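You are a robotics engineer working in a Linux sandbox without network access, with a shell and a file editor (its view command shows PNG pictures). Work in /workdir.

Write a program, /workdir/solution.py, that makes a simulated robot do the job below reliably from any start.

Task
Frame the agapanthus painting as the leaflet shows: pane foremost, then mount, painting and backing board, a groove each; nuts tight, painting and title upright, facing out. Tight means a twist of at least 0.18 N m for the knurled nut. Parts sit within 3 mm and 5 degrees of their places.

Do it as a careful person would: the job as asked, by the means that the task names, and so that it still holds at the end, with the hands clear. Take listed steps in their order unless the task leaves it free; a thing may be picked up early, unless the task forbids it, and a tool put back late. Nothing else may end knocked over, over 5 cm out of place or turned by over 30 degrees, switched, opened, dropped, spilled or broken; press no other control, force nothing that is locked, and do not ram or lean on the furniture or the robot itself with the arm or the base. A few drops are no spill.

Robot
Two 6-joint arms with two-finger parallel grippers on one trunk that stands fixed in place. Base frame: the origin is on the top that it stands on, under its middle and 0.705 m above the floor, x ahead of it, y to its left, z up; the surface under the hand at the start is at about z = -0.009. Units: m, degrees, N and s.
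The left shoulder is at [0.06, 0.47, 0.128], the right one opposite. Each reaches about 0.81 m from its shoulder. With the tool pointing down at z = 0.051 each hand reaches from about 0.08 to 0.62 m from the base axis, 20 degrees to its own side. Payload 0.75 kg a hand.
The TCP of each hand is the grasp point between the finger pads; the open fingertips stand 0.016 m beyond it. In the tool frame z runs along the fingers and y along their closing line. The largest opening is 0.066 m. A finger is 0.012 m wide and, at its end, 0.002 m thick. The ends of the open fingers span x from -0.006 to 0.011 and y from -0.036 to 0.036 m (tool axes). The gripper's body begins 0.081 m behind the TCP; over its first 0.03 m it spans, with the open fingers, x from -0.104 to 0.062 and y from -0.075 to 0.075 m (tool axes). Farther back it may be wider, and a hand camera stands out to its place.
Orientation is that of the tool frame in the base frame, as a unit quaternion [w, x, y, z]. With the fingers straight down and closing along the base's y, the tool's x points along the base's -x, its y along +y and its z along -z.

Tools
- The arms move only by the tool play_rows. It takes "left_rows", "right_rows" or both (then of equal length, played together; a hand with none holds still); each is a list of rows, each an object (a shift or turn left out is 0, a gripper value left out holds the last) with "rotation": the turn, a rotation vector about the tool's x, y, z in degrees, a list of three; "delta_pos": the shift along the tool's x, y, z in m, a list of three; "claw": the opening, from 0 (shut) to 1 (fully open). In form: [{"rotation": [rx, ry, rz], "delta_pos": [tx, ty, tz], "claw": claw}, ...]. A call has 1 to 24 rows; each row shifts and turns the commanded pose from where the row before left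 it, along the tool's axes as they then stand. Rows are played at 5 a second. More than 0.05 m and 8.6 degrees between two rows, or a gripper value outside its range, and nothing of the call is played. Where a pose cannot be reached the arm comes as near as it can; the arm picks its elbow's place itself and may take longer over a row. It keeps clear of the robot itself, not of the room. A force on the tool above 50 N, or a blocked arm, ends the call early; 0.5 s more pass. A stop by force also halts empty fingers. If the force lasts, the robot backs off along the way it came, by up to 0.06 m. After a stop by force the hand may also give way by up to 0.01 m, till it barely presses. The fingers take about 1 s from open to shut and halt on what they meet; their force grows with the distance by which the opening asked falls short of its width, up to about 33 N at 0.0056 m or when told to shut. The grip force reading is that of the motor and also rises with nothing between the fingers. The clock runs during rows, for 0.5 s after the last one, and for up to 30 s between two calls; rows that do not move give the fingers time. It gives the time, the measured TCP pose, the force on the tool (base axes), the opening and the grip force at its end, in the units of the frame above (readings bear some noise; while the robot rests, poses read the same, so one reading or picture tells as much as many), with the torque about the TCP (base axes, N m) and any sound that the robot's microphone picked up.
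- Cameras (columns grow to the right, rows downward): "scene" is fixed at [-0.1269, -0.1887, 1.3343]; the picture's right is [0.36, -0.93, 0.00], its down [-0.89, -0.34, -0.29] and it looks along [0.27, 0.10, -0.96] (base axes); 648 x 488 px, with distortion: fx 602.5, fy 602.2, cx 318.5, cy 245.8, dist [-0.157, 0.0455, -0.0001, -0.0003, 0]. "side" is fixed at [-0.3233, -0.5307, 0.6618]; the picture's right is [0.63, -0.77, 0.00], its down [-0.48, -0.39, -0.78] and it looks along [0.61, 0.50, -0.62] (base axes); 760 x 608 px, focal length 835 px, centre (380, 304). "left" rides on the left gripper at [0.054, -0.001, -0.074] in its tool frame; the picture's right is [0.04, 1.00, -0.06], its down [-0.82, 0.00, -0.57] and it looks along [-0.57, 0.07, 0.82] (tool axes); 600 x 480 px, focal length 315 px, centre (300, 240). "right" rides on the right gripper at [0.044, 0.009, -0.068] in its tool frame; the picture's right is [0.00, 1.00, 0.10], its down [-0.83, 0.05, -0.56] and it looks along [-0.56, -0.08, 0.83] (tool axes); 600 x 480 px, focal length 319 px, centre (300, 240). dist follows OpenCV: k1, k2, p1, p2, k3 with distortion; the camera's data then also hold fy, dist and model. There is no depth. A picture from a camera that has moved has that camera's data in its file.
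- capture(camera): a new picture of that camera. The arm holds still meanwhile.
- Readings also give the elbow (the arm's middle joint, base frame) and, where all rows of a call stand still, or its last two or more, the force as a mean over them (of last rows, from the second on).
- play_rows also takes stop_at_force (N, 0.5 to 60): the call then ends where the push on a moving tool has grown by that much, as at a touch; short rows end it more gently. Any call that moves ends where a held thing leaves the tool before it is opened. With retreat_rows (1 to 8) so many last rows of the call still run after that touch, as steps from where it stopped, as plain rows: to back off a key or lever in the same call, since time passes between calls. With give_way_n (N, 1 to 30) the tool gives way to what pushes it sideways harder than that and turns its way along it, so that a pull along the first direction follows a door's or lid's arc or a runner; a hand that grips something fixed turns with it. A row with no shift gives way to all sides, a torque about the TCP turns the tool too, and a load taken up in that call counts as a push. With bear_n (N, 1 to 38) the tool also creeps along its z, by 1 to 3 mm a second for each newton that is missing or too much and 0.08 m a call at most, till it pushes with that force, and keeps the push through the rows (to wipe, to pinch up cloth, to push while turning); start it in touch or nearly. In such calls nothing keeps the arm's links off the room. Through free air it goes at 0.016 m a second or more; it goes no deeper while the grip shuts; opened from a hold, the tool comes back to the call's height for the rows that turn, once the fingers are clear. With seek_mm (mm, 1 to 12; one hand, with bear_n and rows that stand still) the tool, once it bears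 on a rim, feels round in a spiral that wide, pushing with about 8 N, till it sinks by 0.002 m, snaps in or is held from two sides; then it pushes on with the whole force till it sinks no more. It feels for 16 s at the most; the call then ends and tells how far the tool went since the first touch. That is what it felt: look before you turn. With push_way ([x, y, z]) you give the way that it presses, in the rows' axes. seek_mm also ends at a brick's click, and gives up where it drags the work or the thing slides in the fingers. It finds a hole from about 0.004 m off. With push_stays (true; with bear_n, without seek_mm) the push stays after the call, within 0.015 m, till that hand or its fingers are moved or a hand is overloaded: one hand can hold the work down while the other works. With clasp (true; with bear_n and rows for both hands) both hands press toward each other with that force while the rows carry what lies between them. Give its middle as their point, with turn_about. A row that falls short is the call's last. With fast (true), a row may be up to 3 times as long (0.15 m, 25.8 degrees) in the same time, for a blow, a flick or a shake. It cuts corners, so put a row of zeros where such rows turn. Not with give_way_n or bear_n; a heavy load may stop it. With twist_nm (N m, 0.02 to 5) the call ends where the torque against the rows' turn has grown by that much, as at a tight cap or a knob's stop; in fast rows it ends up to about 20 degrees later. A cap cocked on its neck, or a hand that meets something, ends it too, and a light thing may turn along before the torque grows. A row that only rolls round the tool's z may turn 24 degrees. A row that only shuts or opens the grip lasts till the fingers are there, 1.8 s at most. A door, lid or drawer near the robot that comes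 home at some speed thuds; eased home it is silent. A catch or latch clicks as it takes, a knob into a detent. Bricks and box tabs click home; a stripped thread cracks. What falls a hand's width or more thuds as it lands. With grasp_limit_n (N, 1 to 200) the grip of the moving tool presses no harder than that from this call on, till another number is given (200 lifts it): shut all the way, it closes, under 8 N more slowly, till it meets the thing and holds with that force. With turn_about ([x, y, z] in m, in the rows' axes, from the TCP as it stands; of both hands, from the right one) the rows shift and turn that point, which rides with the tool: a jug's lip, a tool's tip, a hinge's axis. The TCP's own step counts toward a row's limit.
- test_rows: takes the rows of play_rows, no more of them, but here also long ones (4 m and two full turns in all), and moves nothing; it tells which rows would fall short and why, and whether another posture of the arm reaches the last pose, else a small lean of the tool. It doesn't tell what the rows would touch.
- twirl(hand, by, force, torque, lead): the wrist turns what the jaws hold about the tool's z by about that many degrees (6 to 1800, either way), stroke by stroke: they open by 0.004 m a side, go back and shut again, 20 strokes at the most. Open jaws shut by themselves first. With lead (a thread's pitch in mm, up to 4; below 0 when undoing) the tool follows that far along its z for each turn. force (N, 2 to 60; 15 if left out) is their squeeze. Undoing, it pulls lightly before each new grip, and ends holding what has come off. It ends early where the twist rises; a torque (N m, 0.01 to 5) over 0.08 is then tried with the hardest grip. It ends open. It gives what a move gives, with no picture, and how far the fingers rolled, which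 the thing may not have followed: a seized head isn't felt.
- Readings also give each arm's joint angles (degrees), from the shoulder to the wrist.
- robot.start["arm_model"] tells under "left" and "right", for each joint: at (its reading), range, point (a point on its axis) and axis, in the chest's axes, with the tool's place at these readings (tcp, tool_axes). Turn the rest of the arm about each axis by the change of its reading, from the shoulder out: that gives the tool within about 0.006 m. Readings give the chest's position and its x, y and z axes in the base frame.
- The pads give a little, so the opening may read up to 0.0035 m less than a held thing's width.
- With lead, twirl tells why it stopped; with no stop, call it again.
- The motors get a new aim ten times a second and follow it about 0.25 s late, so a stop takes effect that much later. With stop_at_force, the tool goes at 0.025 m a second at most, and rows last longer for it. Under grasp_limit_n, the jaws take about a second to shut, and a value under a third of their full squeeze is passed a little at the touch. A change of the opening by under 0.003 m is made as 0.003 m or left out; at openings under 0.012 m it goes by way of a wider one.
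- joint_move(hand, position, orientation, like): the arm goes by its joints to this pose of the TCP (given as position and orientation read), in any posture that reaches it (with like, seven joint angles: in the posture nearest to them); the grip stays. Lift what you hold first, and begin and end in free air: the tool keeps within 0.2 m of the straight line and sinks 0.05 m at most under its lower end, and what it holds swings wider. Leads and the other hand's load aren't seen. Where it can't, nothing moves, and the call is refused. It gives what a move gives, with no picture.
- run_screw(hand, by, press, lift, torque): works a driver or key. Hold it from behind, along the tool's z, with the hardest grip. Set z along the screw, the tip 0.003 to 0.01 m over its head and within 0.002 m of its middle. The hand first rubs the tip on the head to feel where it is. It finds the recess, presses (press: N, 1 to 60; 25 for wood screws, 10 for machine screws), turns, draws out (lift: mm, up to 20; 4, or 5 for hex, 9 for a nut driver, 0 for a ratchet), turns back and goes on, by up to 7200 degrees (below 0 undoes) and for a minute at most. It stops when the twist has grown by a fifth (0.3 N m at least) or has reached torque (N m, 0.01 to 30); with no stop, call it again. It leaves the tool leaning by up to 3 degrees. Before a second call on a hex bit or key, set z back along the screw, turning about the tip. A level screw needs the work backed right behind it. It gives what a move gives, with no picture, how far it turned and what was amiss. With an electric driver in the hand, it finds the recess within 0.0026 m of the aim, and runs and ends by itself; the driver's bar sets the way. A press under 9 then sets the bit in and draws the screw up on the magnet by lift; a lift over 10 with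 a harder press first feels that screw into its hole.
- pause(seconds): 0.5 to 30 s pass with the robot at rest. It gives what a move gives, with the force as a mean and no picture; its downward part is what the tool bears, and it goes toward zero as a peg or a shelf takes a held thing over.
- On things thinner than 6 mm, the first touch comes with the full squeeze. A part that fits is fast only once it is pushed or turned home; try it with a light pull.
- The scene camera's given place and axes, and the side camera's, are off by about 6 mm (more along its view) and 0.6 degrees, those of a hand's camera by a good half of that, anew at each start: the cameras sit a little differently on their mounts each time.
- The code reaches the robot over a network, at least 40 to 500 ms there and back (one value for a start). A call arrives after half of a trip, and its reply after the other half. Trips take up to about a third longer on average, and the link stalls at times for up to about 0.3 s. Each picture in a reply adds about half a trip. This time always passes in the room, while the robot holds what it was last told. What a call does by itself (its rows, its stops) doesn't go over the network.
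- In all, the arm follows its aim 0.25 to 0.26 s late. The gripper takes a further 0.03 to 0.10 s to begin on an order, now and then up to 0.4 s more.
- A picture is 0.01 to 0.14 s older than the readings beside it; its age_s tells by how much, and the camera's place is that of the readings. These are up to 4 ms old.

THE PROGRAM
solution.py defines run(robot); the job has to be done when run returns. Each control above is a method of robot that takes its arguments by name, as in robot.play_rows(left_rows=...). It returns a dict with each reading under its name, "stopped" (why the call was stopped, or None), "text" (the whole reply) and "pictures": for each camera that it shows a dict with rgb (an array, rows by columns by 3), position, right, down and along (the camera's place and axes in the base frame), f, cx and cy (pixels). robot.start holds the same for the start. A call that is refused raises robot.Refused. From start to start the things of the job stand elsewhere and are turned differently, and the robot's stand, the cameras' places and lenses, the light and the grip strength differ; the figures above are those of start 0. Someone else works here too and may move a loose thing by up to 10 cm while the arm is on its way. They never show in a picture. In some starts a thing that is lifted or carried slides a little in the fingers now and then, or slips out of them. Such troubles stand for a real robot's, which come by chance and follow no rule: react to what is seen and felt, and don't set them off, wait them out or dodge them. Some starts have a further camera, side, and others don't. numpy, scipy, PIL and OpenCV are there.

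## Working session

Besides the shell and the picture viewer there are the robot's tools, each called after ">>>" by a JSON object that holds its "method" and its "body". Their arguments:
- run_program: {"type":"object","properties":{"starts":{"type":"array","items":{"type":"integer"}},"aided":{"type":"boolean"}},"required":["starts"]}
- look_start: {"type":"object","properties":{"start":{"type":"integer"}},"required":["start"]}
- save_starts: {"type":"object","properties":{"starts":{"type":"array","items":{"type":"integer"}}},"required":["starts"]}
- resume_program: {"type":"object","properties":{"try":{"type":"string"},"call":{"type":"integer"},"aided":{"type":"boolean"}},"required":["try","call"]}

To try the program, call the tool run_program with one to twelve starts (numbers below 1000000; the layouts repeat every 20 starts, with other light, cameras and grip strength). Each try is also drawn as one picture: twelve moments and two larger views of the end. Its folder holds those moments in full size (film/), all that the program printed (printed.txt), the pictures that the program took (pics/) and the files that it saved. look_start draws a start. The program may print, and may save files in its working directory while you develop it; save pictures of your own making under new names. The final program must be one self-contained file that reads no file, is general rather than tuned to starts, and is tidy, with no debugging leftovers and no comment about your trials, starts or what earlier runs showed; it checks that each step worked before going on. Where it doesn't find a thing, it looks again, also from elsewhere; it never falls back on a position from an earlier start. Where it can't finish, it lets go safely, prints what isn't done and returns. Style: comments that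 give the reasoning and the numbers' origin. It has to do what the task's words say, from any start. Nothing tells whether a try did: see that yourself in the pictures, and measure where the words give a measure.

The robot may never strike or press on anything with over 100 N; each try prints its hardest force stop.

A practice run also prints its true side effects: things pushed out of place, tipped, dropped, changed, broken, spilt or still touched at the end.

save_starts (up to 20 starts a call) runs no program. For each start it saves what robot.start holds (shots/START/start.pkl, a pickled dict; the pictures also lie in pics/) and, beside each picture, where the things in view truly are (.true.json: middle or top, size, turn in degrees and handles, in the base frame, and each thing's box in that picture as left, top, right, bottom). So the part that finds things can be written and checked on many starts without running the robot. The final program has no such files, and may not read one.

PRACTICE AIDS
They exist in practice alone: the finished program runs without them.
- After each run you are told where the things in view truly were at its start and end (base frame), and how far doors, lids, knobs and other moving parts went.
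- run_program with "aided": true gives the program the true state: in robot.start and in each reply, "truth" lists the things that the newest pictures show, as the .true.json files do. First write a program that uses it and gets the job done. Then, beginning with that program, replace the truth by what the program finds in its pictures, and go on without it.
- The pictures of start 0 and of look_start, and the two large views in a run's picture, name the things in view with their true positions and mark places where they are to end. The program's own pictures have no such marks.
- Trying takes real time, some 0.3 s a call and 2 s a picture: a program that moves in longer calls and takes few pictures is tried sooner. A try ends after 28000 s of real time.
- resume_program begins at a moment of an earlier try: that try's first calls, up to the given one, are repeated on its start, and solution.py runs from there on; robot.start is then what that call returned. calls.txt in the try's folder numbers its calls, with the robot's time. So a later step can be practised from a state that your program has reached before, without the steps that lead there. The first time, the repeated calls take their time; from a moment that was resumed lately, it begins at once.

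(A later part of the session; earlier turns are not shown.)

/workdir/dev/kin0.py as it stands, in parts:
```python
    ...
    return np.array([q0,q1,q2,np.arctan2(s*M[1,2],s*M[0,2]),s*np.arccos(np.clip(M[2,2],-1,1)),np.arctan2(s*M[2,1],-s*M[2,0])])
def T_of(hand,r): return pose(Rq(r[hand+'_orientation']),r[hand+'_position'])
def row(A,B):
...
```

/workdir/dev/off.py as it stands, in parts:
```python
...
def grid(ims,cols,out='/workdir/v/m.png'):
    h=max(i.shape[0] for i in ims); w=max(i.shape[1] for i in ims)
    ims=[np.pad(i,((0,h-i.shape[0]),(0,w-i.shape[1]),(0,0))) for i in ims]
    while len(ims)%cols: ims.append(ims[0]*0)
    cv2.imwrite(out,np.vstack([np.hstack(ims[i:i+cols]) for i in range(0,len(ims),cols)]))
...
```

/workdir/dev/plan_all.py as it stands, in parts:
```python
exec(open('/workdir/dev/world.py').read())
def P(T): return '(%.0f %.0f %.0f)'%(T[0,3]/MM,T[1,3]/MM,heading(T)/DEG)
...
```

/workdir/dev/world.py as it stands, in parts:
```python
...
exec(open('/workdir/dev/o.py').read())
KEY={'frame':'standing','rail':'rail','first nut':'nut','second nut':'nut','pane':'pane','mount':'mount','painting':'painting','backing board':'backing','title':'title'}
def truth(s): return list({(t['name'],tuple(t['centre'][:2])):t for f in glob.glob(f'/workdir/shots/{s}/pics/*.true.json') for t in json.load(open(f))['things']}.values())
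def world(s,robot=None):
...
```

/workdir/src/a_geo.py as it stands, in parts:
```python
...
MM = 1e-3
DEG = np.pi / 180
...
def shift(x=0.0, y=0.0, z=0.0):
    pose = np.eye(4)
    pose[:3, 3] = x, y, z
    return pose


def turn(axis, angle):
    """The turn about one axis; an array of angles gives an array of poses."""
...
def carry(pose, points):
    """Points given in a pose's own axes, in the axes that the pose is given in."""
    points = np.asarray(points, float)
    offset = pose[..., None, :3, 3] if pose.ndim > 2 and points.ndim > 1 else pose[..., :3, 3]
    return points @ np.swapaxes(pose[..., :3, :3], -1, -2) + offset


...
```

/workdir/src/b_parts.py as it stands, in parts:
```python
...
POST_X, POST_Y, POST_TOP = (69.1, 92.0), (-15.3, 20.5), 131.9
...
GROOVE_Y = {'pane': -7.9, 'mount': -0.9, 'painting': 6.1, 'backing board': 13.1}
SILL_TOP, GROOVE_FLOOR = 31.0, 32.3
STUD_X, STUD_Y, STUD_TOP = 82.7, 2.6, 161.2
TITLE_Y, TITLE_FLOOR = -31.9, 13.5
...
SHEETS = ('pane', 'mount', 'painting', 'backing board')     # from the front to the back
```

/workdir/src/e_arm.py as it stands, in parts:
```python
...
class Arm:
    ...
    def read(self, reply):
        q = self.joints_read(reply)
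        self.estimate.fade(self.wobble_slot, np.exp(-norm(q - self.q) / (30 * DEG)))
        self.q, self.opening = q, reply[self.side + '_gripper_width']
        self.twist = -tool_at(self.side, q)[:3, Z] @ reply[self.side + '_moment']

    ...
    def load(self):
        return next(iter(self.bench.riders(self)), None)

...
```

View /workdir/runs/052_start31268/film.png

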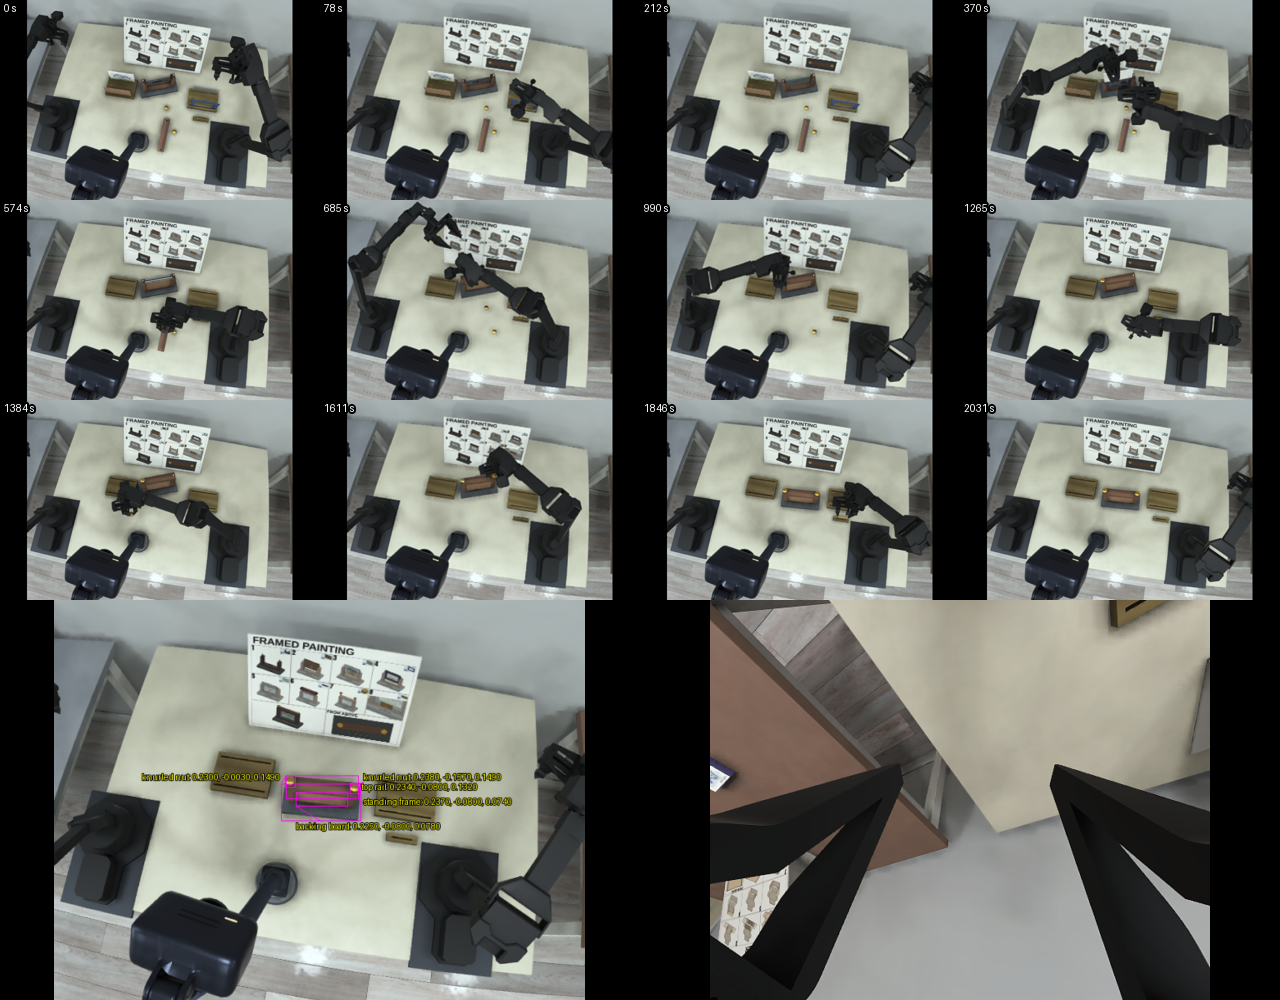

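```bash
cd /workdir && cat > dev/fin.py <<'EOF'
import sys; A=sys.argv[1:]
exec(open('/workdir/dev/world.py').read())
rows=[l.split() for l in open(A[1]) if l.strip()]; ims=[]
for r in rows:
    s=int(r[0]); v=np.array(r[1:],float); F=[t for t in truth(s%20) if 'standing' in t['name']][0]; k=np.array([F['size'][0]/.22]*2+[F['size'][2]/.1612])
    P=shift(v[0]*MM,v[1]*MM,v[2]*MM-F['size'][2]/2)@turn(Z,v[3]*DEG); C=carry(inv(P),v[4:].reshape(-1,3)*MM)/MM
    W=[(0,GROOVE_Y[n],GROOVE_FLOOR+52.5) for n in SHEETS]+[(0,STUD_Y,POST_TOP+9),(0,TITLE_Y,TITLE_FLOOR+12)]+[(np.sign(c[0])*STUD_X,STUD_Y,POST_TOP+27) for c in C[6:]]
    print(s,norm(C-np.array(W)*k,axis=1).round(1))
    best=None
    for f in sorted(glob.glob(f'runs/{A[0]}_start{s}/pics/*t.json'),key=lambda f:int(os.path.basename(f).split('_')[0]))[-2:]:
        j=json.load(open(f)); p=carry(P,np.array(W[5])*k*MM)-j['position']; c=np.array([j['right'],j['down'],j['along']])@p; u=c[:2]/c[2]*j['f']+(j['cx'],j['cy']); h=45*MM*j['f']/c[2]
        M=np.array([[1,0,h-u[0]],[0,1,h-u[1]]])*130/h; im=cv2.warpAffine(cv2.imread(f[:-4]+'png'),M,(260,260),flags=cv2.INTER_CUBIC); cv2.putText(im,str(s),(4,16),0,.5,(0,255,255),1); ims.append(im)
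grid(ims,6)
EOF
cat > dev/e052.txt <<'EOF'
31260 328 3 72 -86 321 3 76 327 3 76 334 3 76 341 4 76 331 3 133 299 1 17 336 -74 151 326 81 151
31261 388 15 85 -99 380 16 89 387 15 89 394 14 89 400 13 89 390 14 152 357 20 24 403 94 172 377 -65 172
31262 372 36 71 -84 364 35 75 371 36 75 378 36 75 385 37 75 374 36 130 341 33 19 366 117 147 382 -44 147
31263 270 57 77 -108 262 59 81 269 58 81 275 55 81 281 53 81 272 56 138 241 66 23 297 132 156 247 -20 156
31264 268 103 77 -90 260 102 81 268 102 81 274 103 81 282 102 81 271 102 136 235 102 24 271 188 153 270 17 153
31265 309 10 66 70 316 8 70 310 10 70 304 11 70 297 14 70 308 10 121 338 -1 17 279 -65 137 334 86 137
31266 259 56 72 -107 252 59 76 259 57 76 265 55 76 271 52 76 263 56 131 230 65 20 286 132 148 238 -21 148
31267 358 33 62 55 364 29 65 359 32 65 354 37 65 348 41 65 356 34 115 383 16 14 311 -31 131 402 101 131
31268 237 -80 74 93 244 -79 78 238 -80 78 231 -80 78 225 -80 78 234 -80 132 266 -79 23 230 -3 149 238 -157 149
31269 352 28 79 -95 345 28 83 351 27 83 359 27 83 366 26 83 355 27 141 320 31 22 362 110 160 348 -55 160
EOF
OMP_NUM_THREADS=1 python3 dev/fin.py 052 dev/e052.txt
```

```text
31260 [0.7 0.3 0.5 0.8 0.7 1.  0.6 1.1]
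31261 [0.8 0.7 0.7 0.9 0.8 0.3 0.5 0.9]
31262 [0.3 0.2 0.6 0.4 1.2 1.  0.7 1.3]
31263 [0.8 0.8 0.7 1.1 0.9 1.3 1.1 1. ]
31264 [1.  1.4 0.3 1.1 1.1 1.2 0.8 0.8]
31265 [0.7 0.4 1.2 0.4 1.7 1.  0.3 0.5]
31266 [0.8 1.1 0.8 0.3 2.  1.2 1.3 1. ]
31267 [0.8 0.9 1.2 1.1 0.5 0.9 1.4 0.8]
31268 [0.7 0.2 0.4 0.7 1.  1.6 0.9 0.9]
31269 [1.2 1.1 1.1 1.3 0.9 0.3 0.7 0.7]
```

View /workdir/v/m.png

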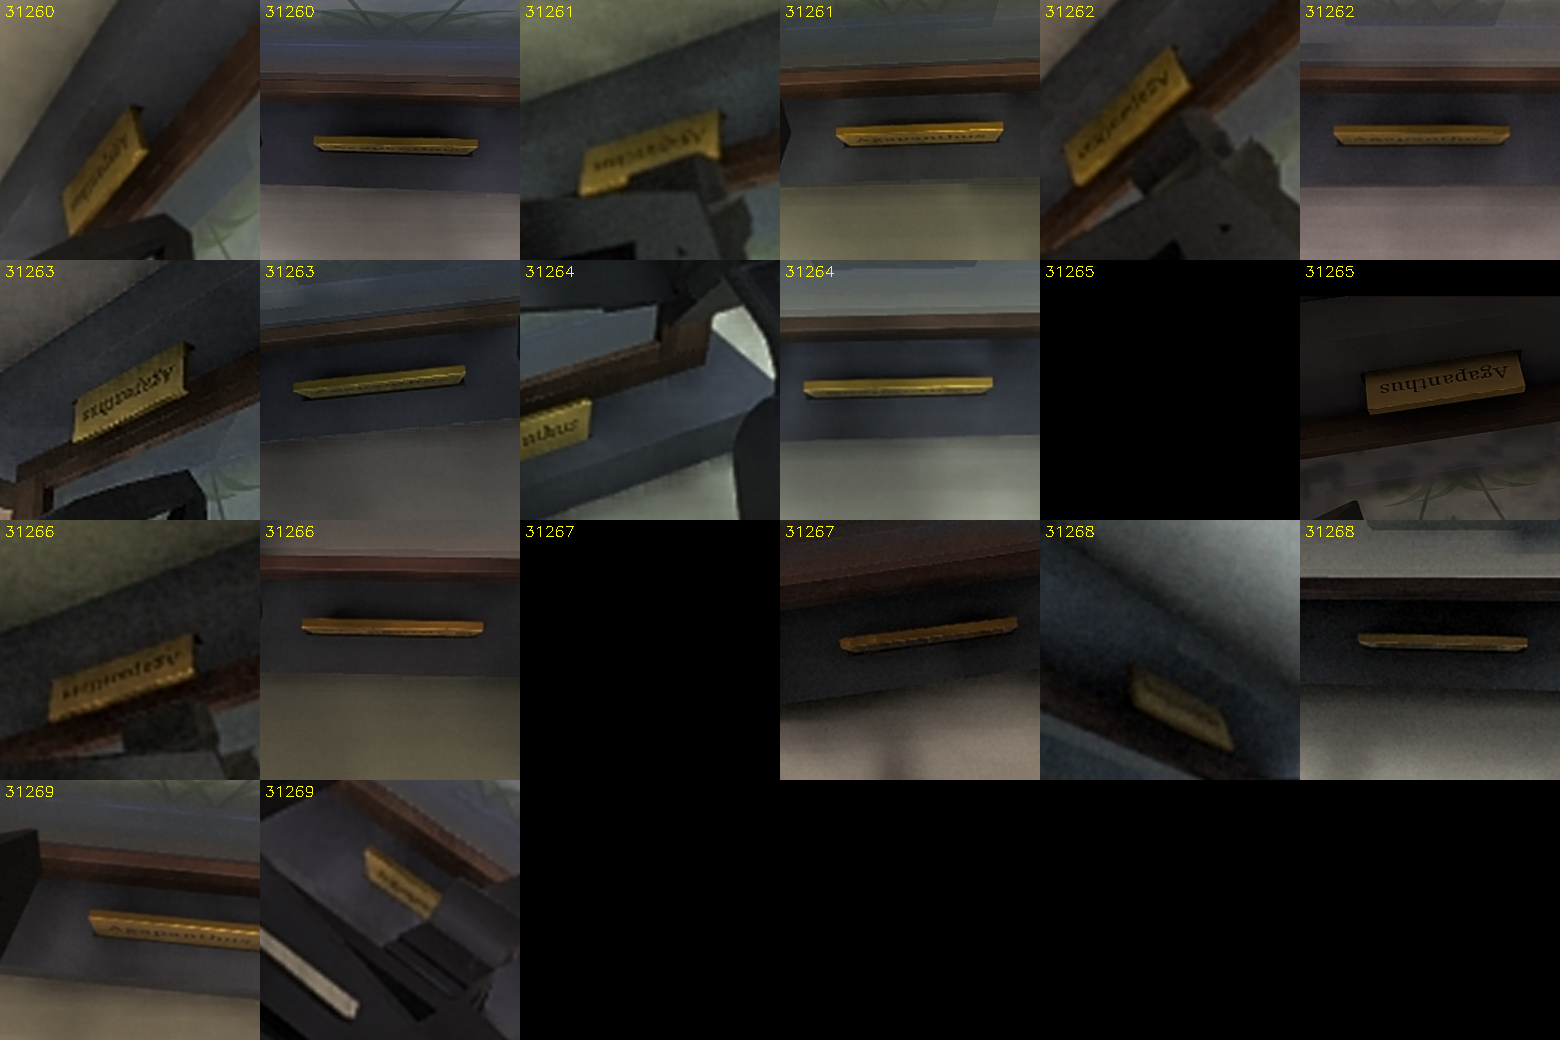

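>>> {"method": "run_program", "body": {"starts": [31270,31271,31272,31273,31274,31275,31276,31277,31278,31279], "aided": false}}

```text
start 31270: the program ran to its end; ended at 1435 s after 843 calls; force stops 0; side effects: none; picture: runs/053_start31270/film.png
truly, at the start (base frame, m): standing frame middle [0.386, -0.002, 0.086], turned -103.0 degrees; acrylic pane middle [0.296, 0.238, 0.061], turned -91.0 degrees; blue window mount middle [0.289, -0.227, 0.061], turned -91.0 degrees; agapanthus painting middle [0.388, 0.235, 0.061], turned -91.0 degrees; backing board middle [0.372, -0.229, 0.061], turned -91.0 degrees; top rail middle [0.171, 0.026, 0.008], turned -59.0 degrees; title plate middle [0.206, -0.225, 0.015], turned -91.0 degrees; knurled nut middle [0.449, 0.155, 0.008], turned 8.0 degrees; knurled nut middle [0.523, -0.189, 0.008], turned -72.0 degrees
truly, at the end (base frame, m): standing frame middle [0.36, -0.007, 0.086], turned -103.0 degrees; acrylic pane middle [0.352, -0.006, 0.09], turned -103.0 degrees; blue window mount middle [0.358, -0.006, 0.09], turned -103.0 degrees; agapanthus painting middle [0.365, -0.009, 0.09], turned -103.0 degrees; backing board middle [0.372, -0.01, 0.09], turned -103.0 degrees; top rail middle [0.362, -0.008, 0.152], turned -103.0 degrees; title plate middle [0.329, 0.0, 0.026], turned -103.0 degrees; knurled nut middle [0.379, 0.071, 0.172], turned 108.0 degrees; knurled nut middle [0.345, -0.085, 0.172], turned 19.0 degrees
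The painting is framed.

start 31271: the program ran to its end; ended at 1556 s after 809 calls; force stops 0; side effects: none; picture: runs/053_start31271/film.png
truly, at the start (base frame, m): standing frame middle [0.42, 0.03, 0.084], turned -85.0 degrees; acrylic pane middle [0.42, -0.191, 0.059], turned -85.0 degrees; blue window mount middle [0.334, -0.199, 0.06], turned -85.0 degrees; agapanthus painting middle [0.377, 0.294, 0.059], turned -85.0 degrees; backing board middle [0.288, 0.286, 0.059], turned -85.0 degrees; top rail middle [0.171, 0.018, 0.008], turned -161.0 degrees; title plate middle [0.265, -0.205, 0.015], turned -85.0 degrees; knurled nut middle [0.232, 0.139, 0.008], turned -132.0 degrees; knurled nut middle [0.176, -0.294, 0.008], turned -117.0 degrees; framing leaflet middle [0.623, 0.082, 0.134], turned -90.0 degrees
truly, at the end (base frame, m): standing frame middle [0.393, 0.024, 0.084], turned -91.0 degrees; acrylic pane middle [0.385, 0.024, 0.088], turned -91.0 degrees; blue window mount middle [0.393, 0.024, 0.088], turned -91.0 degrees; agapanthus painting middle [0.399, 0.023, 0.088], turned -91.0 degrees; backing board middle [0.406, 0.024, 0.088], turned -91.0 degrees; top rail middle [0.396, 0.024, 0.149], turned -91.0 degrees; title plate middle [0.361, 0.025, 0.026], turned -91.0 degrees; knurled nut middle [0.397, 0.106, 0.168], turned 17.0 degrees; knurled nut middle [0.394, -0.059, 0.168], turned 18.0 degrees
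The painting is framed.

start 31272: the program ran to its end; ended at 1468 s after 808 calls; force stops 0; side effects: none; picture: runs/053_start31272/film.png
truly, at the start (base frame, m): standing frame middle [0.342, 0.033, 0.065], turned -92.0 degrees; acrylic pane middle [0.248, 0.237, 0.044], turned -96.0 degrees; blue window mount middle [0.206, -0.18, 0.044], turned -96.0 degrees; agapanthus painting middle [0.332, 0.228, 0.044], turned -96.0 degrees; backing board middle [0.291, -0.189, 0.044], turned -96.0 degrees; top rail middle [0.099, 0.155, 0.0], turned 69.0 degrees; title plate middle [0.148, -0.175, 0.007], turned -96.0 degrees; knurled nut middle [0.145, -0.046, 0.0], turned -85.0 degrees; knurled nut middle [0.216, 0.08, 0.0], turned -100.0 degrees; framing leaflet middle [0.507, -0.097, 0.105], turned -86.0 degrees
truly, at the end (base frame, m): standing frame middle [0.34, 0.033, 0.065], turned -94.0 degrees; acrylic pane middle [0.333, 0.032, 0.069], turned -94.0 degrees; blue window mount middle [0.339, 0.033, 0.069], turned -94.0 degrees; agapanthus painting middle [0.346, 0.032, 0.069], turned -94.0 degrees; backing board middle [0.352, 0.032, 0.069], turned -94.0 degrees; top rail middle [0.343, 0.032, 0.12], turned 86.0 degrees; title plate middle [0.31, 0.034, 0.016], turned -94.0 degrees; knurled nut middle [0.348, 0.111, 0.137], turned -100.0 degrees; knurled nut middle [0.337, -0.046, 0.137], turned 146.0 degrees
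second nut: the second nut is not seen as it was
The painting is framed.

start 31273: the program ran to its end; ended at 1514 s after 790 calls; force stops 0; side effects: none; picture: runs/053_start31273/film.png
truly, at the start (base frame, m): standing frame middle [0.389, 0.049, 0.075], turned 63.0 degrees; acrylic pane middle [0.275, 0.279, 0.053], turned -85.0 degrees; blue window mount middle [0.314, -0.16, 0.053], turned -85.0 degrees; agapanthus painting middle [0.361, 0.287, 0.053], turned -85.0 degrees; backing board middle [0.398, -0.152, 0.053], turned -85.0 degrees; top rail middle [0.198, 0.072, 0.008], turned 80.0 degrees; title plate middle [0.253, -0.166, 0.015], turned -85.0 degrees; knurled nut middle [0.414, 0.26, 0.008], turned 172.0 degrees; knurled nut middle [0.134, -0.142, 0.008], turned 67.0 degrees; framing leaflet middle [0.586, 0.028, 0.128], turned -86.0 degrees
truly, at the end (base frame, m): standing frame middle [0.357, 0.045, 0.075], turned 44.0 degrees; acrylic pane middle [0.363, 0.04, 0.078], turned 44.0 degrees; blue window mount middle [0.358, 0.044, 0.078], turned -136.0 degrees; agapanthus painting middle [0.353, 0.05, 0.078], turned 44.0 degrees; backing board middle [0.349, 0.054, 0.078], turned -136.0 degrees; top rail middle [0.356, 0.047, 0.131], turned 44.0 degrees; title plate middle [0.378, 0.024, 0.024], turned 43.0 degrees; knurled nut middle [0.412, 0.101, 0.148], turned -78.0 degrees; knurled nut middle [0.298, -0.007, 0.148], turned 169.0 degrees
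The painting is framed.

start 31274: the program ran to its end; ended at 1140 s after 662 calls; force stops 0; side effects: none; picture: runs/053_start31274/film.png
truly, at the start (base frame, m): standing frame middle [0.276, 0.073, 0.069], turned -89.0 degrees; acrylic pane middle [0.226, 0.274, 0.048], turned -88.0 degrees; blue window mount middle [0.242, -0.155, 0.048], turned -88.0 degrees; agapanthus painting middle [0.314, 0.277, 0.048], turned -88.0 degrees; backing board middle [0.325, -0.152, 0.048], turned -88.0 degrees; top rail middle [0.113, 0.247, 0.005], turned 115.0 degrees; title plate middle [0.181, -0.157, 0.011], turned -88.0 degrees; knurled nut middle [0.183, -0.057, 0.005], turned -166.0 degrees; knurled nut middle [0.371, -0.087, 0.005], turned -15.0 degrees; framing leaflet middle [0.547, 0.074, 0.126], turned -90.0 degrees
truly, at the end (base frame, m): standing frame middle [0.274, 0.07, 0.069], turned -91.0 degrees; acrylic pane middle [0.267, 0.07, 0.073], turned -91.0 degrees; blue window mount middle [0.273, 0.07, 0.073], turned -91.0 degrees; agapanthus painting middle [0.28, 0.07, 0.073], turned -91.0 degrees; backing board middle [0.286, 0.07, 0.073], turned -91.0 degrees; top rail middle [0.276, 0.069, 0.123], turned 89.0 degrees; title plate middle [0.245, 0.07, 0.02], turned -91.0 degrees; knurled nut middle [0.279, 0.146, 0.139], turned 20.0 degrees; knurled nut middle [0.275, -0.007, 0.139], turned 129.0 degrees
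The painting is framed.

start 31275: the program ran to its end; ended at 1532 s after 759 calls; force stops 0; side effects: none; picture: runs/053_start31275/film.png
truly, at the start (base frame, m): standing frame middle [0.389, 0.117, 0.069], turned -112.0 degrees; acrylic pane middle [0.261, 0.369, 0.047], turned -94.0 degrees; blue window mount middle [0.226, -0.121, 0.047], turned -94.0 degrees; agapanthus painting middle [0.356, 0.362, 0.047], turned -94.0 degrees; backing board middle [0.315, -0.127, 0.047], turned -94.0 degrees; top rail middle [0.181, 0.085, 0.001], turned 96.0 degrees; title plate middle [0.155, -0.115, 0.007], turned -94.0 degrees; knurled nut middle [0.241, 0.187, 0.001], turned -178.0 degrees; knurled nut middle [0.117, 0.204, 0.001], turned 94.0 degrees; framing leaflet middle [0.601, 0.083, 0.124], turned -102.0 degrees
truly, at the end (base frame, m): standing frame middle [0.354, 0.119, 0.069], turned -85.0 degrees; acrylic pane middle [0.345, 0.119, 0.073], turned -86.0 degrees; blue window mount middle [0.352, 0.119, 0.073], turned -86.0 degrees; agapanthus painting middle [0.36, 0.119, 0.073], turned -86.0 degrees; backing board middle [0.366, 0.121, 0.073], turned -86.0 degrees; top rail middle [0.357, 0.119, 0.127], turned 95.0 degrees; title plate middle [0.322, 0.116, 0.017], turned -85.0 degrees; knurled nut middle [0.363, 0.037, 0.144], turned 13.0 degrees; knurled nut middle [0.349, 0.201, 0.144], turned 166.0 degrees
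first nut: the first nut is not seen as it was
The painting is framed.

start 31276: the program ran to its end; ended at 1445 s after 810 calls; force stops 0; side effects: none; picture: runs/053_start31276/film.png
truly, at the start (base frame, m): standing frame middle [0.329, 0.043, 0.065], turned -93.0 degrees; acrylic pane middle [0.284, 0.261, 0.044], turned -96.0 degrees; blue window mount middle [0.237, -0.171, 0.044], turned -96.0 degrees; agapanthus painting middle [0.377, 0.25, 0.044], turned -96.0 degrees; backing board middle [0.323, -0.181, 0.044], turned -96.0 degrees; top rail middle [0.158, 0.14, -0.001], turned -91.0 degrees; title plate middle [0.179, -0.165, 0.006], turned -96.0 degrees; knurled nut middle [0.416, 0.098, -0.001], turned 45.0 degrees; knurled nut middle [0.242, 0.072, -0.001], turned -23.0 degrees; framing leaflet middle [0.532, 0.033, 0.111], turned -96.0 degrees
truly, at the end (base frame, m): standing frame middle [0.279, 0.058, 0.065], turned -65.0 degrees; acrylic pane middle [0.273, 0.054, 0.069], turned -65.0 degrees; blue window mount middle [0.279, 0.057, 0.069], turned -65.0 degrees; agapanthus painting middle [0.285, 0.06, 0.069], turned -64.0 degrees; backing board middle [0.292, 0.063, 0.069], turned -65.0 degrees; top rail middle [0.282, 0.059, 0.121], turned -65.0 degrees; title plate middle [0.252, 0.044, 0.015], turned -65.0 degrees; knurled nut middle [0.247, 0.132, 0.138], turned -57.0 degrees; knurled nut middle [0.317, -0.015, 0.138], turned -123.0 degrees
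The painting is framed.

start 31277: the program ran to its end; ended at 1525 s after 792 calls; force stops 0; side effects: none; picture: runs/053_start31277/film.png
truly, at the start (base frame, m): standing frame middle [0.172, 0.185, 0.063], turned -106.0 degrees; acrylic pane middle [0.292, 0.374, 0.043], turned -85.0 degrees; blue window mount middle [0.341, -0.107, 0.043], turned -85.0 degrees; agapanthus painting middle [0.379, 0.383, 0.043], turned -85.0 degrees; backing board middle [0.42, -0.1, 0.043], turned -85.0 degrees; top rail middle [0.35, 0.222, -0.001], turned -148.0 degrees; title plate middle [0.271, -0.114, 0.006], turned -85.0 degrees; knurled nut middle [0.383, 0.073, -0.001], turned 11.0 degrees; knurled nut middle [0.151, -0.174, -0.001], turned 147.0 degrees; framing leaflet middle [0.607, 0.118, 0.112], turned -93.0 degrees
truly, at the end (base frame, m): standing frame middle [0.242, 0.176, 0.063], turned -64.0 degrees; acrylic pane middle [0.236, 0.173, 0.067], turned -64.0 degrees; blue window mount middle [0.242, 0.175, 0.067], turned -64.0 degrees; agapanthus painting middle [0.247, 0.179, 0.067], turned -64.0 degrees; backing board middle [0.253, 0.181, 0.067], turned 116.0 degrees; top rail middle [0.245, 0.178, 0.118], turned -64.0 degrees; title plate middle [0.216, 0.163, 0.014], turned -64.0 degrees; knurled nut middle [0.212, 0.245, 0.134], turned 149.0 degrees; knurled nut middle [0.278, 0.109, 0.134], turned 65.0 degrees
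rail: the left arm was stopped while lifting: stopped in row 8 (left hand): the held thing left the tool; the commanded pose is now the measured one
first nut: the right arm was stopped while lifting: stopped in row 5 (right hand): the held thing left the tool; the commanded pose is now the measured one
The painting is framed.

start 31278: the program ran to its end; ended at 1782 s after 884 calls; force stops 0; side effects: none; picture: runs/053_start31278/film.png
truly, at the start (base frame, m): standing frame middle [0.423, 0.111, 0.067], turned -107.0 degrees; acrylic pane middle [0.333, 0.321, 0.045], turned -92.0 degrees; blue window mount middle [0.32, -0.169, 0.045], turned -92.0 degrees; agapanthus painting middle [0.426, 0.318, 0.045], turned -92.0 degrees; backing board middle [0.406, -0.171, 0.045], turned -92.0 degrees; top rail middle [0.308, 0.089, 0.0], turned -95.0 degrees; title plate middle [0.255, -0.167, 0.006], turned -92.0 degrees; knurled nut middle [0.257, 0.162, 0.0], turned -68.0 degrees; knurled nut middle [0.273, -0.032, 0.0], turned 102.0 degrees; framing leaflet middle [0.646, 0.13, 0.112], turned -90.0 degrees
truly, at the end (base frame, m): standing frame middle [0.377, 0.031, 0.067], turned -105.0 degrees; acrylic pane middle [0.37, 0.034, 0.07], turned -105.0 degrees; blue window mount middle [0.376, 0.032, 0.07], turned -105.0 degrees; agapanthus painting middle [0.383, 0.029, 0.07], turned -105.0 degrees; backing board middle [0.389, 0.028, 0.07], turned -105.0 degrees; top rail middle [0.379, 0.031, 0.123], turned -105.0 degrees; title plate middle [0.346, 0.038, 0.016], turned -105.0 degrees; knurled nut middle [0.4, 0.109, 0.14], turned 86.0 degrees; knurled nut middle [0.358, -0.048, 0.14], turned -166.0 degrees
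first nut: the first nut is not seen as it was
The painting is framed.

start 31279: the program ran to its end; ended at 1477 s after 837 calls; force stops 0; side effects: none; picture: runs/053_start31279/film.png
truly, at the start (base frame, m): standing frame middle [0.411, 0.086, 0.075], turned -121.0 degrees; acrylic pane middle [0.28, 0.351, 0.052], turned -84.0 degrees; blue window mount middle [0.339, -0.151, 0.052], turned -84.0 degrees; agapanthus painting middle [0.376, 0.362, 0.052], turned -84.0 degrees; backing board middle [0.429, -0.141, 0.052], turned -84.0 degrees; top rail middle [0.171, -0.073, 0.005], turned -118.0 degrees; title plate middle [0.271, -0.159, 0.012], turned -84.0 degrees; knurled nut middle [0.485, 0.444, 0.005], turned 15.0 degrees; knurled nut middle [0.246, 0.063, 0.005], turned 124.0 degrees; framing leaflet middle [0.643, 0.151, 0.139], turned -88.0 degrees
truly, at the end (base frame, m): standing frame middle [0.38, 0.084, 0.075], turned -93.0 degrees; acrylic pane middle [0.371, 0.085, 0.079], turned -94.0 degrees; blue window mount middle [0.378, 0.084, 0.079], turned -94.0 degrees; agapanthus painting middle [0.386, 0.084, 0.079], turned -94.0 degrees; backing board middle [0.393, 0.083, 0.079], turned -94.0 degrees; top rail middle [0.382, 0.083, 0.134], turned -94.0 degrees; title plate middle [0.347, 0.085, 0.022], turned -93.0 degrees; knurled nut middle [0.387, 0.168, 0.152], turned -15.0 degrees; knurled nut middle [0.377, -0.001, 0.152], turned 106.0 degrees
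The painting is framed.
```

```bash
cd /workdir && cmp solution.py solution_052.py.bak && echo same && wc -l solution.py && cat dev/fin.py && cat dev/e052.txt && ls
```

```text
same
2583 solution.py
import sys; A=sys.argv[1:]
exec(open('/workdir/dev/world.py').read())
rows=[l.split() for l in open(A[1]) if l.strip()]; ims=[]
for r in rows:
    s=int(r[0]); v=np.array(r[1:],float); F=[t for t in truth(s%20) if 'standing' in t['name']][0]; k=np.array([F['size'][0]/.22]*2+[F['size'][2]/.1612])
    P=shift(v[0]*MM,v[1]*MM,v[2]*MM-F['size'][2]/2)@turn(Z,v[3]*DEG); C=carry(inv(P),v[4:].reshape(-1,3)*MM)/MM
    W=[(0,GROOVE_Y[n],GROOVE_FLOOR+52.5) for n in SHEETS]+[(0,STUD_Y,POST_TOP+9),(0,TITLE_Y,TITLE_FLOOR+12)]+[(np.sign(c[0])*STUD_X,STUD_Y,POST_TOP+27) for c in C[6:]]
    print(s,norm(C-np.array(W)*k,axis=1).round(1))
    best=None
    for f in sorted(glob.glob(f'runs/{A[0]}_start{s}/pics/*t.json'),key=lambda f:int(os.path.basename(f).split('_')[0]))[-2:]:
        j=json.load(open(f)); p=carry(P,np.array(W[5])*k*MM)-j['position']; c=np.array([j['right'],j['down'],j['along']])@p; u=c[:2]/c[2]*j['f']+(j['cx'],j['cy']); h=45*MM*j['f']/c[2]
        M=np.array([[1,0,h-u[0]],[0,1,h-u[1]]])*130/h; im=cv2.warpAffine(cv2.imread(f[:-4]+'png'),M,(260,260),flags=cv2.INTER_CUBIC); cv2.putText(im,str(s),(4,16),0,.5,(0,255,255),1); ims.append(im)
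grid(ims,6)
31260 328 3 72 -86 321 3 76 327 3 76 334 3 76 341 4 76 331 3 133 299 1 17 336 -74 151 326 81 151
31261 388 15 85 -99 380 16 89 387 15 89 394 14 89 400 13 89 390 14 152 357 20 24 403 94 172 377 -65 172
31262 372 36 71 -84 364 35 75 371 36 75 378 36 75 385 37 75 374 36 130 341 33 19 366 117 147 382 -44 147
31263 270 57 77 -108 262 59 81 269 58 81 275 55 81 281 53 81 272 56 138 241 66 23 297 132 156 247 -20 156
31264 268 103 77 -90 260 102 81 268 102 81 274 103 81 282 102 81 271 102 136 235 102 24 271 188 153 270 17 153
31265 309 10 66 70 316 8 70 310 10 70 304 11 70 297 14 70 308 10 121 338 -1 17 279 -65 137 334 86 137
31266 259 56 72 -107 252 59 76 259 57 76 265 55 76 271 52 76 263 56 131 230 65 20 286 132 148 238 -21 148
31267 358 33 62 55 364 29 65 359 32 65 354 37 65 348 41 65 356 34 115 383 16 14 311 -31 131 402 101 131
31268 237 -80 74 93 244 -79 78 238 -80 78 231 -80 78 225 -80 78 234 -80 132 266 -79 23 230 -3 149 238 -157 149
31269 352 28 79 -95 345 28 83 351 27 83 359 27 83 366 26 83 355 27 141 320 31 22 362 110 160 348 -55 160
__pycache__
dev
mk.sh
pics
runs
shots
solution.py
solution_052.py.bak
src
src_042
src_050
start0
v
```

```bash
cd /workdir && cat > dev/e053.txt <<'E'
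31270 360 -7 86 -103 352 -6 90 358 -6 90 365 -9 90 372 -10 90 362 -8 152 329 0 26 379 71 172 345 -85 172
31271 393 24 84 -91 385 24 88 393 24 88 399 23 88 406 24 88 396 24 149 361 25 26 397 106 168 394 -59 168
31272 340 33 65 -94 333 32 69 339 33 69 346 32 69 352 32 69 343 32 120 310 34 16 348 111 137 337 -46 137
31273 357 45 75 44 363 40 78 358 44 78 353 50 78 349 54 78 356 47 131 378 24 24 412 101 148 298 -7 148
31274 274 70 69 -91 267 70 73 273 70 73 280 70 73 286 70 73 276 69 123 245 70 20 279 146 139 275 -7 139
31275 354 119 69 -85 345 119 73 352 119 73 360 119 73 366 121 73 357 119 127 322 116 17 363 37 144 349 201 144
31276 279 58 65 -65 273 54 69 279 57 69 285 60 69 292 63 69 282 59 121 252 44 15 247 132 138 317 -15 138
31277 242 176 63 -64 236 173 67 242 175 67 247 179 67 253 181 67 245 178 118 216 163 14 212 245 134 278 109 134
31278 377 31 67 -105 370 34 70 376 32 70 383 29 70 389 28 70 379 31 123 346 38 16 400 109 140 358 -48 140
31279 380 84 75 -93 371 85 79 378 84 79 386 84 79 393 83 79 382 83 134 347 85 22 387 168 152 377 -1 152
E
python3 dev/fin.py 053 dev/e053.txt; ls runs | tail -12; for d in runs/053_start*; do echo "== $d"; cat $d/printed.txt; done
```

```text
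31270 [1.1 1.5 1.2 0.7 0.6 0.9 1.6 1. ]
31271 [0.5 1.  1.  0.6 0.8 0.9 1.1 0.5]
31272 [1.6 0.2 0.7 0.5 1.  1.7 0.6 0.8]
31273 [1.3 1.1 1.2 1.1 0.8 1.  0.6 1.2]
31274 [0.4 0.3 0.4 0.4 1.1 0.8 1.4 0.3]
31275 [1.3 1.1 0.5 1.4 0.6 0.7 0.8 0.7]
31276 [1.3 1.  0.8 1.4 0.7 1.9 1.2 1.4]
31277 [0.6 1.  0.6 0.4 1.5 0.7 1.3 0.8]
31278 [1.4 1.2 1.  1.1 0.8 1.4 0.6 0.5]
31279 [1.1 1.1 0.4 0.5 1.1 1.  1.  1.4]
052_start31268
052_start31269
053_start31270
053_start31271
053_start31272
053_start31273
053_start31274
053_start31275
053_start31276
053_start31277
053_start31278
053_start31279
== runs/053_start31270
The painting is framed.
== runs/053_start31271
The painting is framed.
== runs/053_start31272
second nut: the second nut is not seen as it was
The painting is framed.
== runs/053_start31273
The painting is framed.
== runs/053_start31274
The painting is framed.
== runs/053_start31275
first nut: the first nut is not seen as it was
The painting is framed.
== runs/053_start31276
The painting is framed.
== runs/053_start31277
rail: the left arm was stopped while lifting: stopped in row 8 (left hand): the held thing left the tool; the commanded pose is now the measured one
first nut: the right arm was stopped while lifting: stopped in row 5 (right hand): the held thing left the tool; the commanded pose is now the measured one
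The painting is framed.
== runs/053_start31278
first nut: the first nut is not seen as it was
The painting is framed.
== runs/053_start31279
The painting is framed.
```

View /workdir/v/m.png

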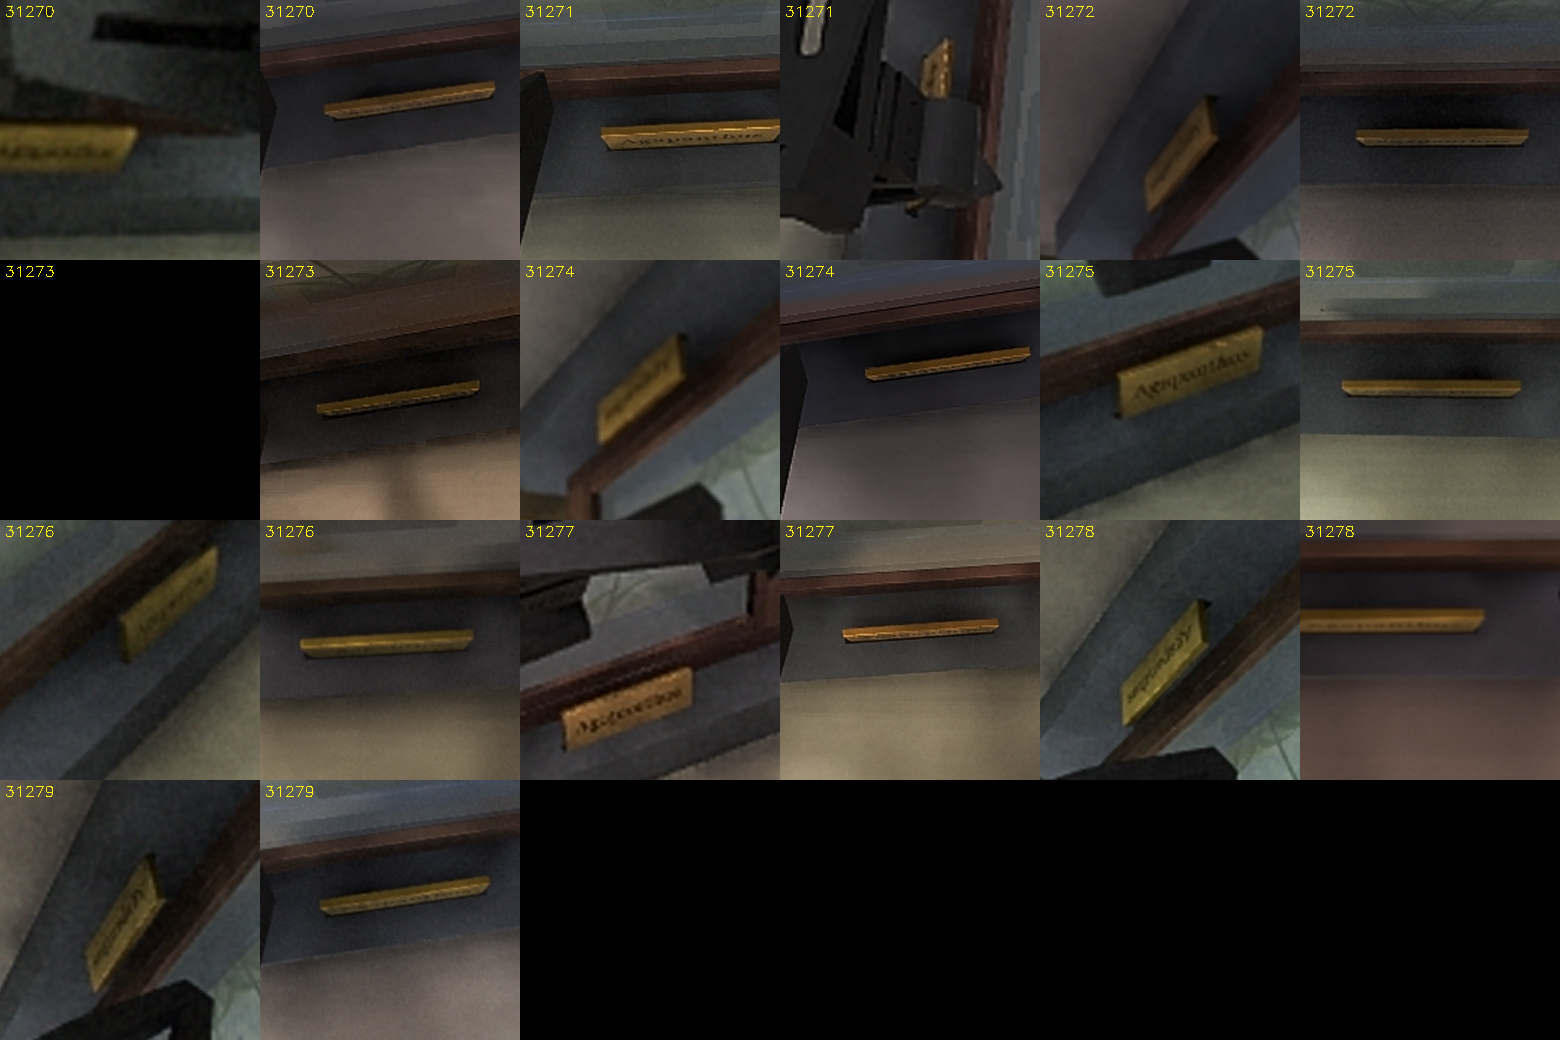

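```bash
cd /workdir && ls runs/053_start31270 runs/053_start31270/film && python3 -m py_compile solution.py && grep -nE "open\(|pickle|truth|np\.load|imread|imwrite" solution.py; for d in runs/052_start*; do echo "== $d"; cat $d/printed.txt; done
```

```text
runs/053_start31270:
calls.txt
film
film.png
pics
printed.txt
solution.py

runs/053_start31270/film:
00_0s.png
01_48s.png
02_124s.png
03_188s.png
04_331s.png
05_475s.png
06_590s.png
07_698s.png
08_949s.png
09_1074s.png
10_1351s.png
11_1435s.png
== runs/052_start31260
The painting is framed.
== runs/052_start31261
The painting is framed.
== runs/052_start31262
The painting is framed.
== runs/052_start31263
The painting is framed.
== runs/052_start31264
The painting is framed.
== runs/052_start31265
The painting is framed.
== runs/052_start31266
The painting is framed.
== runs/052_start31267
The painting is framed.
== runs/052_start31268
rail: the right arm was stopped on its way: stopped in row 5 (right hand): the held thing left the tool; the commanded pose is now the measured one
second nut: the right arm was stopped on its way: stopped in row 9 (right hand): the held thing left the tool; the commanded pose is now the measured one
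The painting is framed.
== runs/052_start31269
The painting is framed.
```

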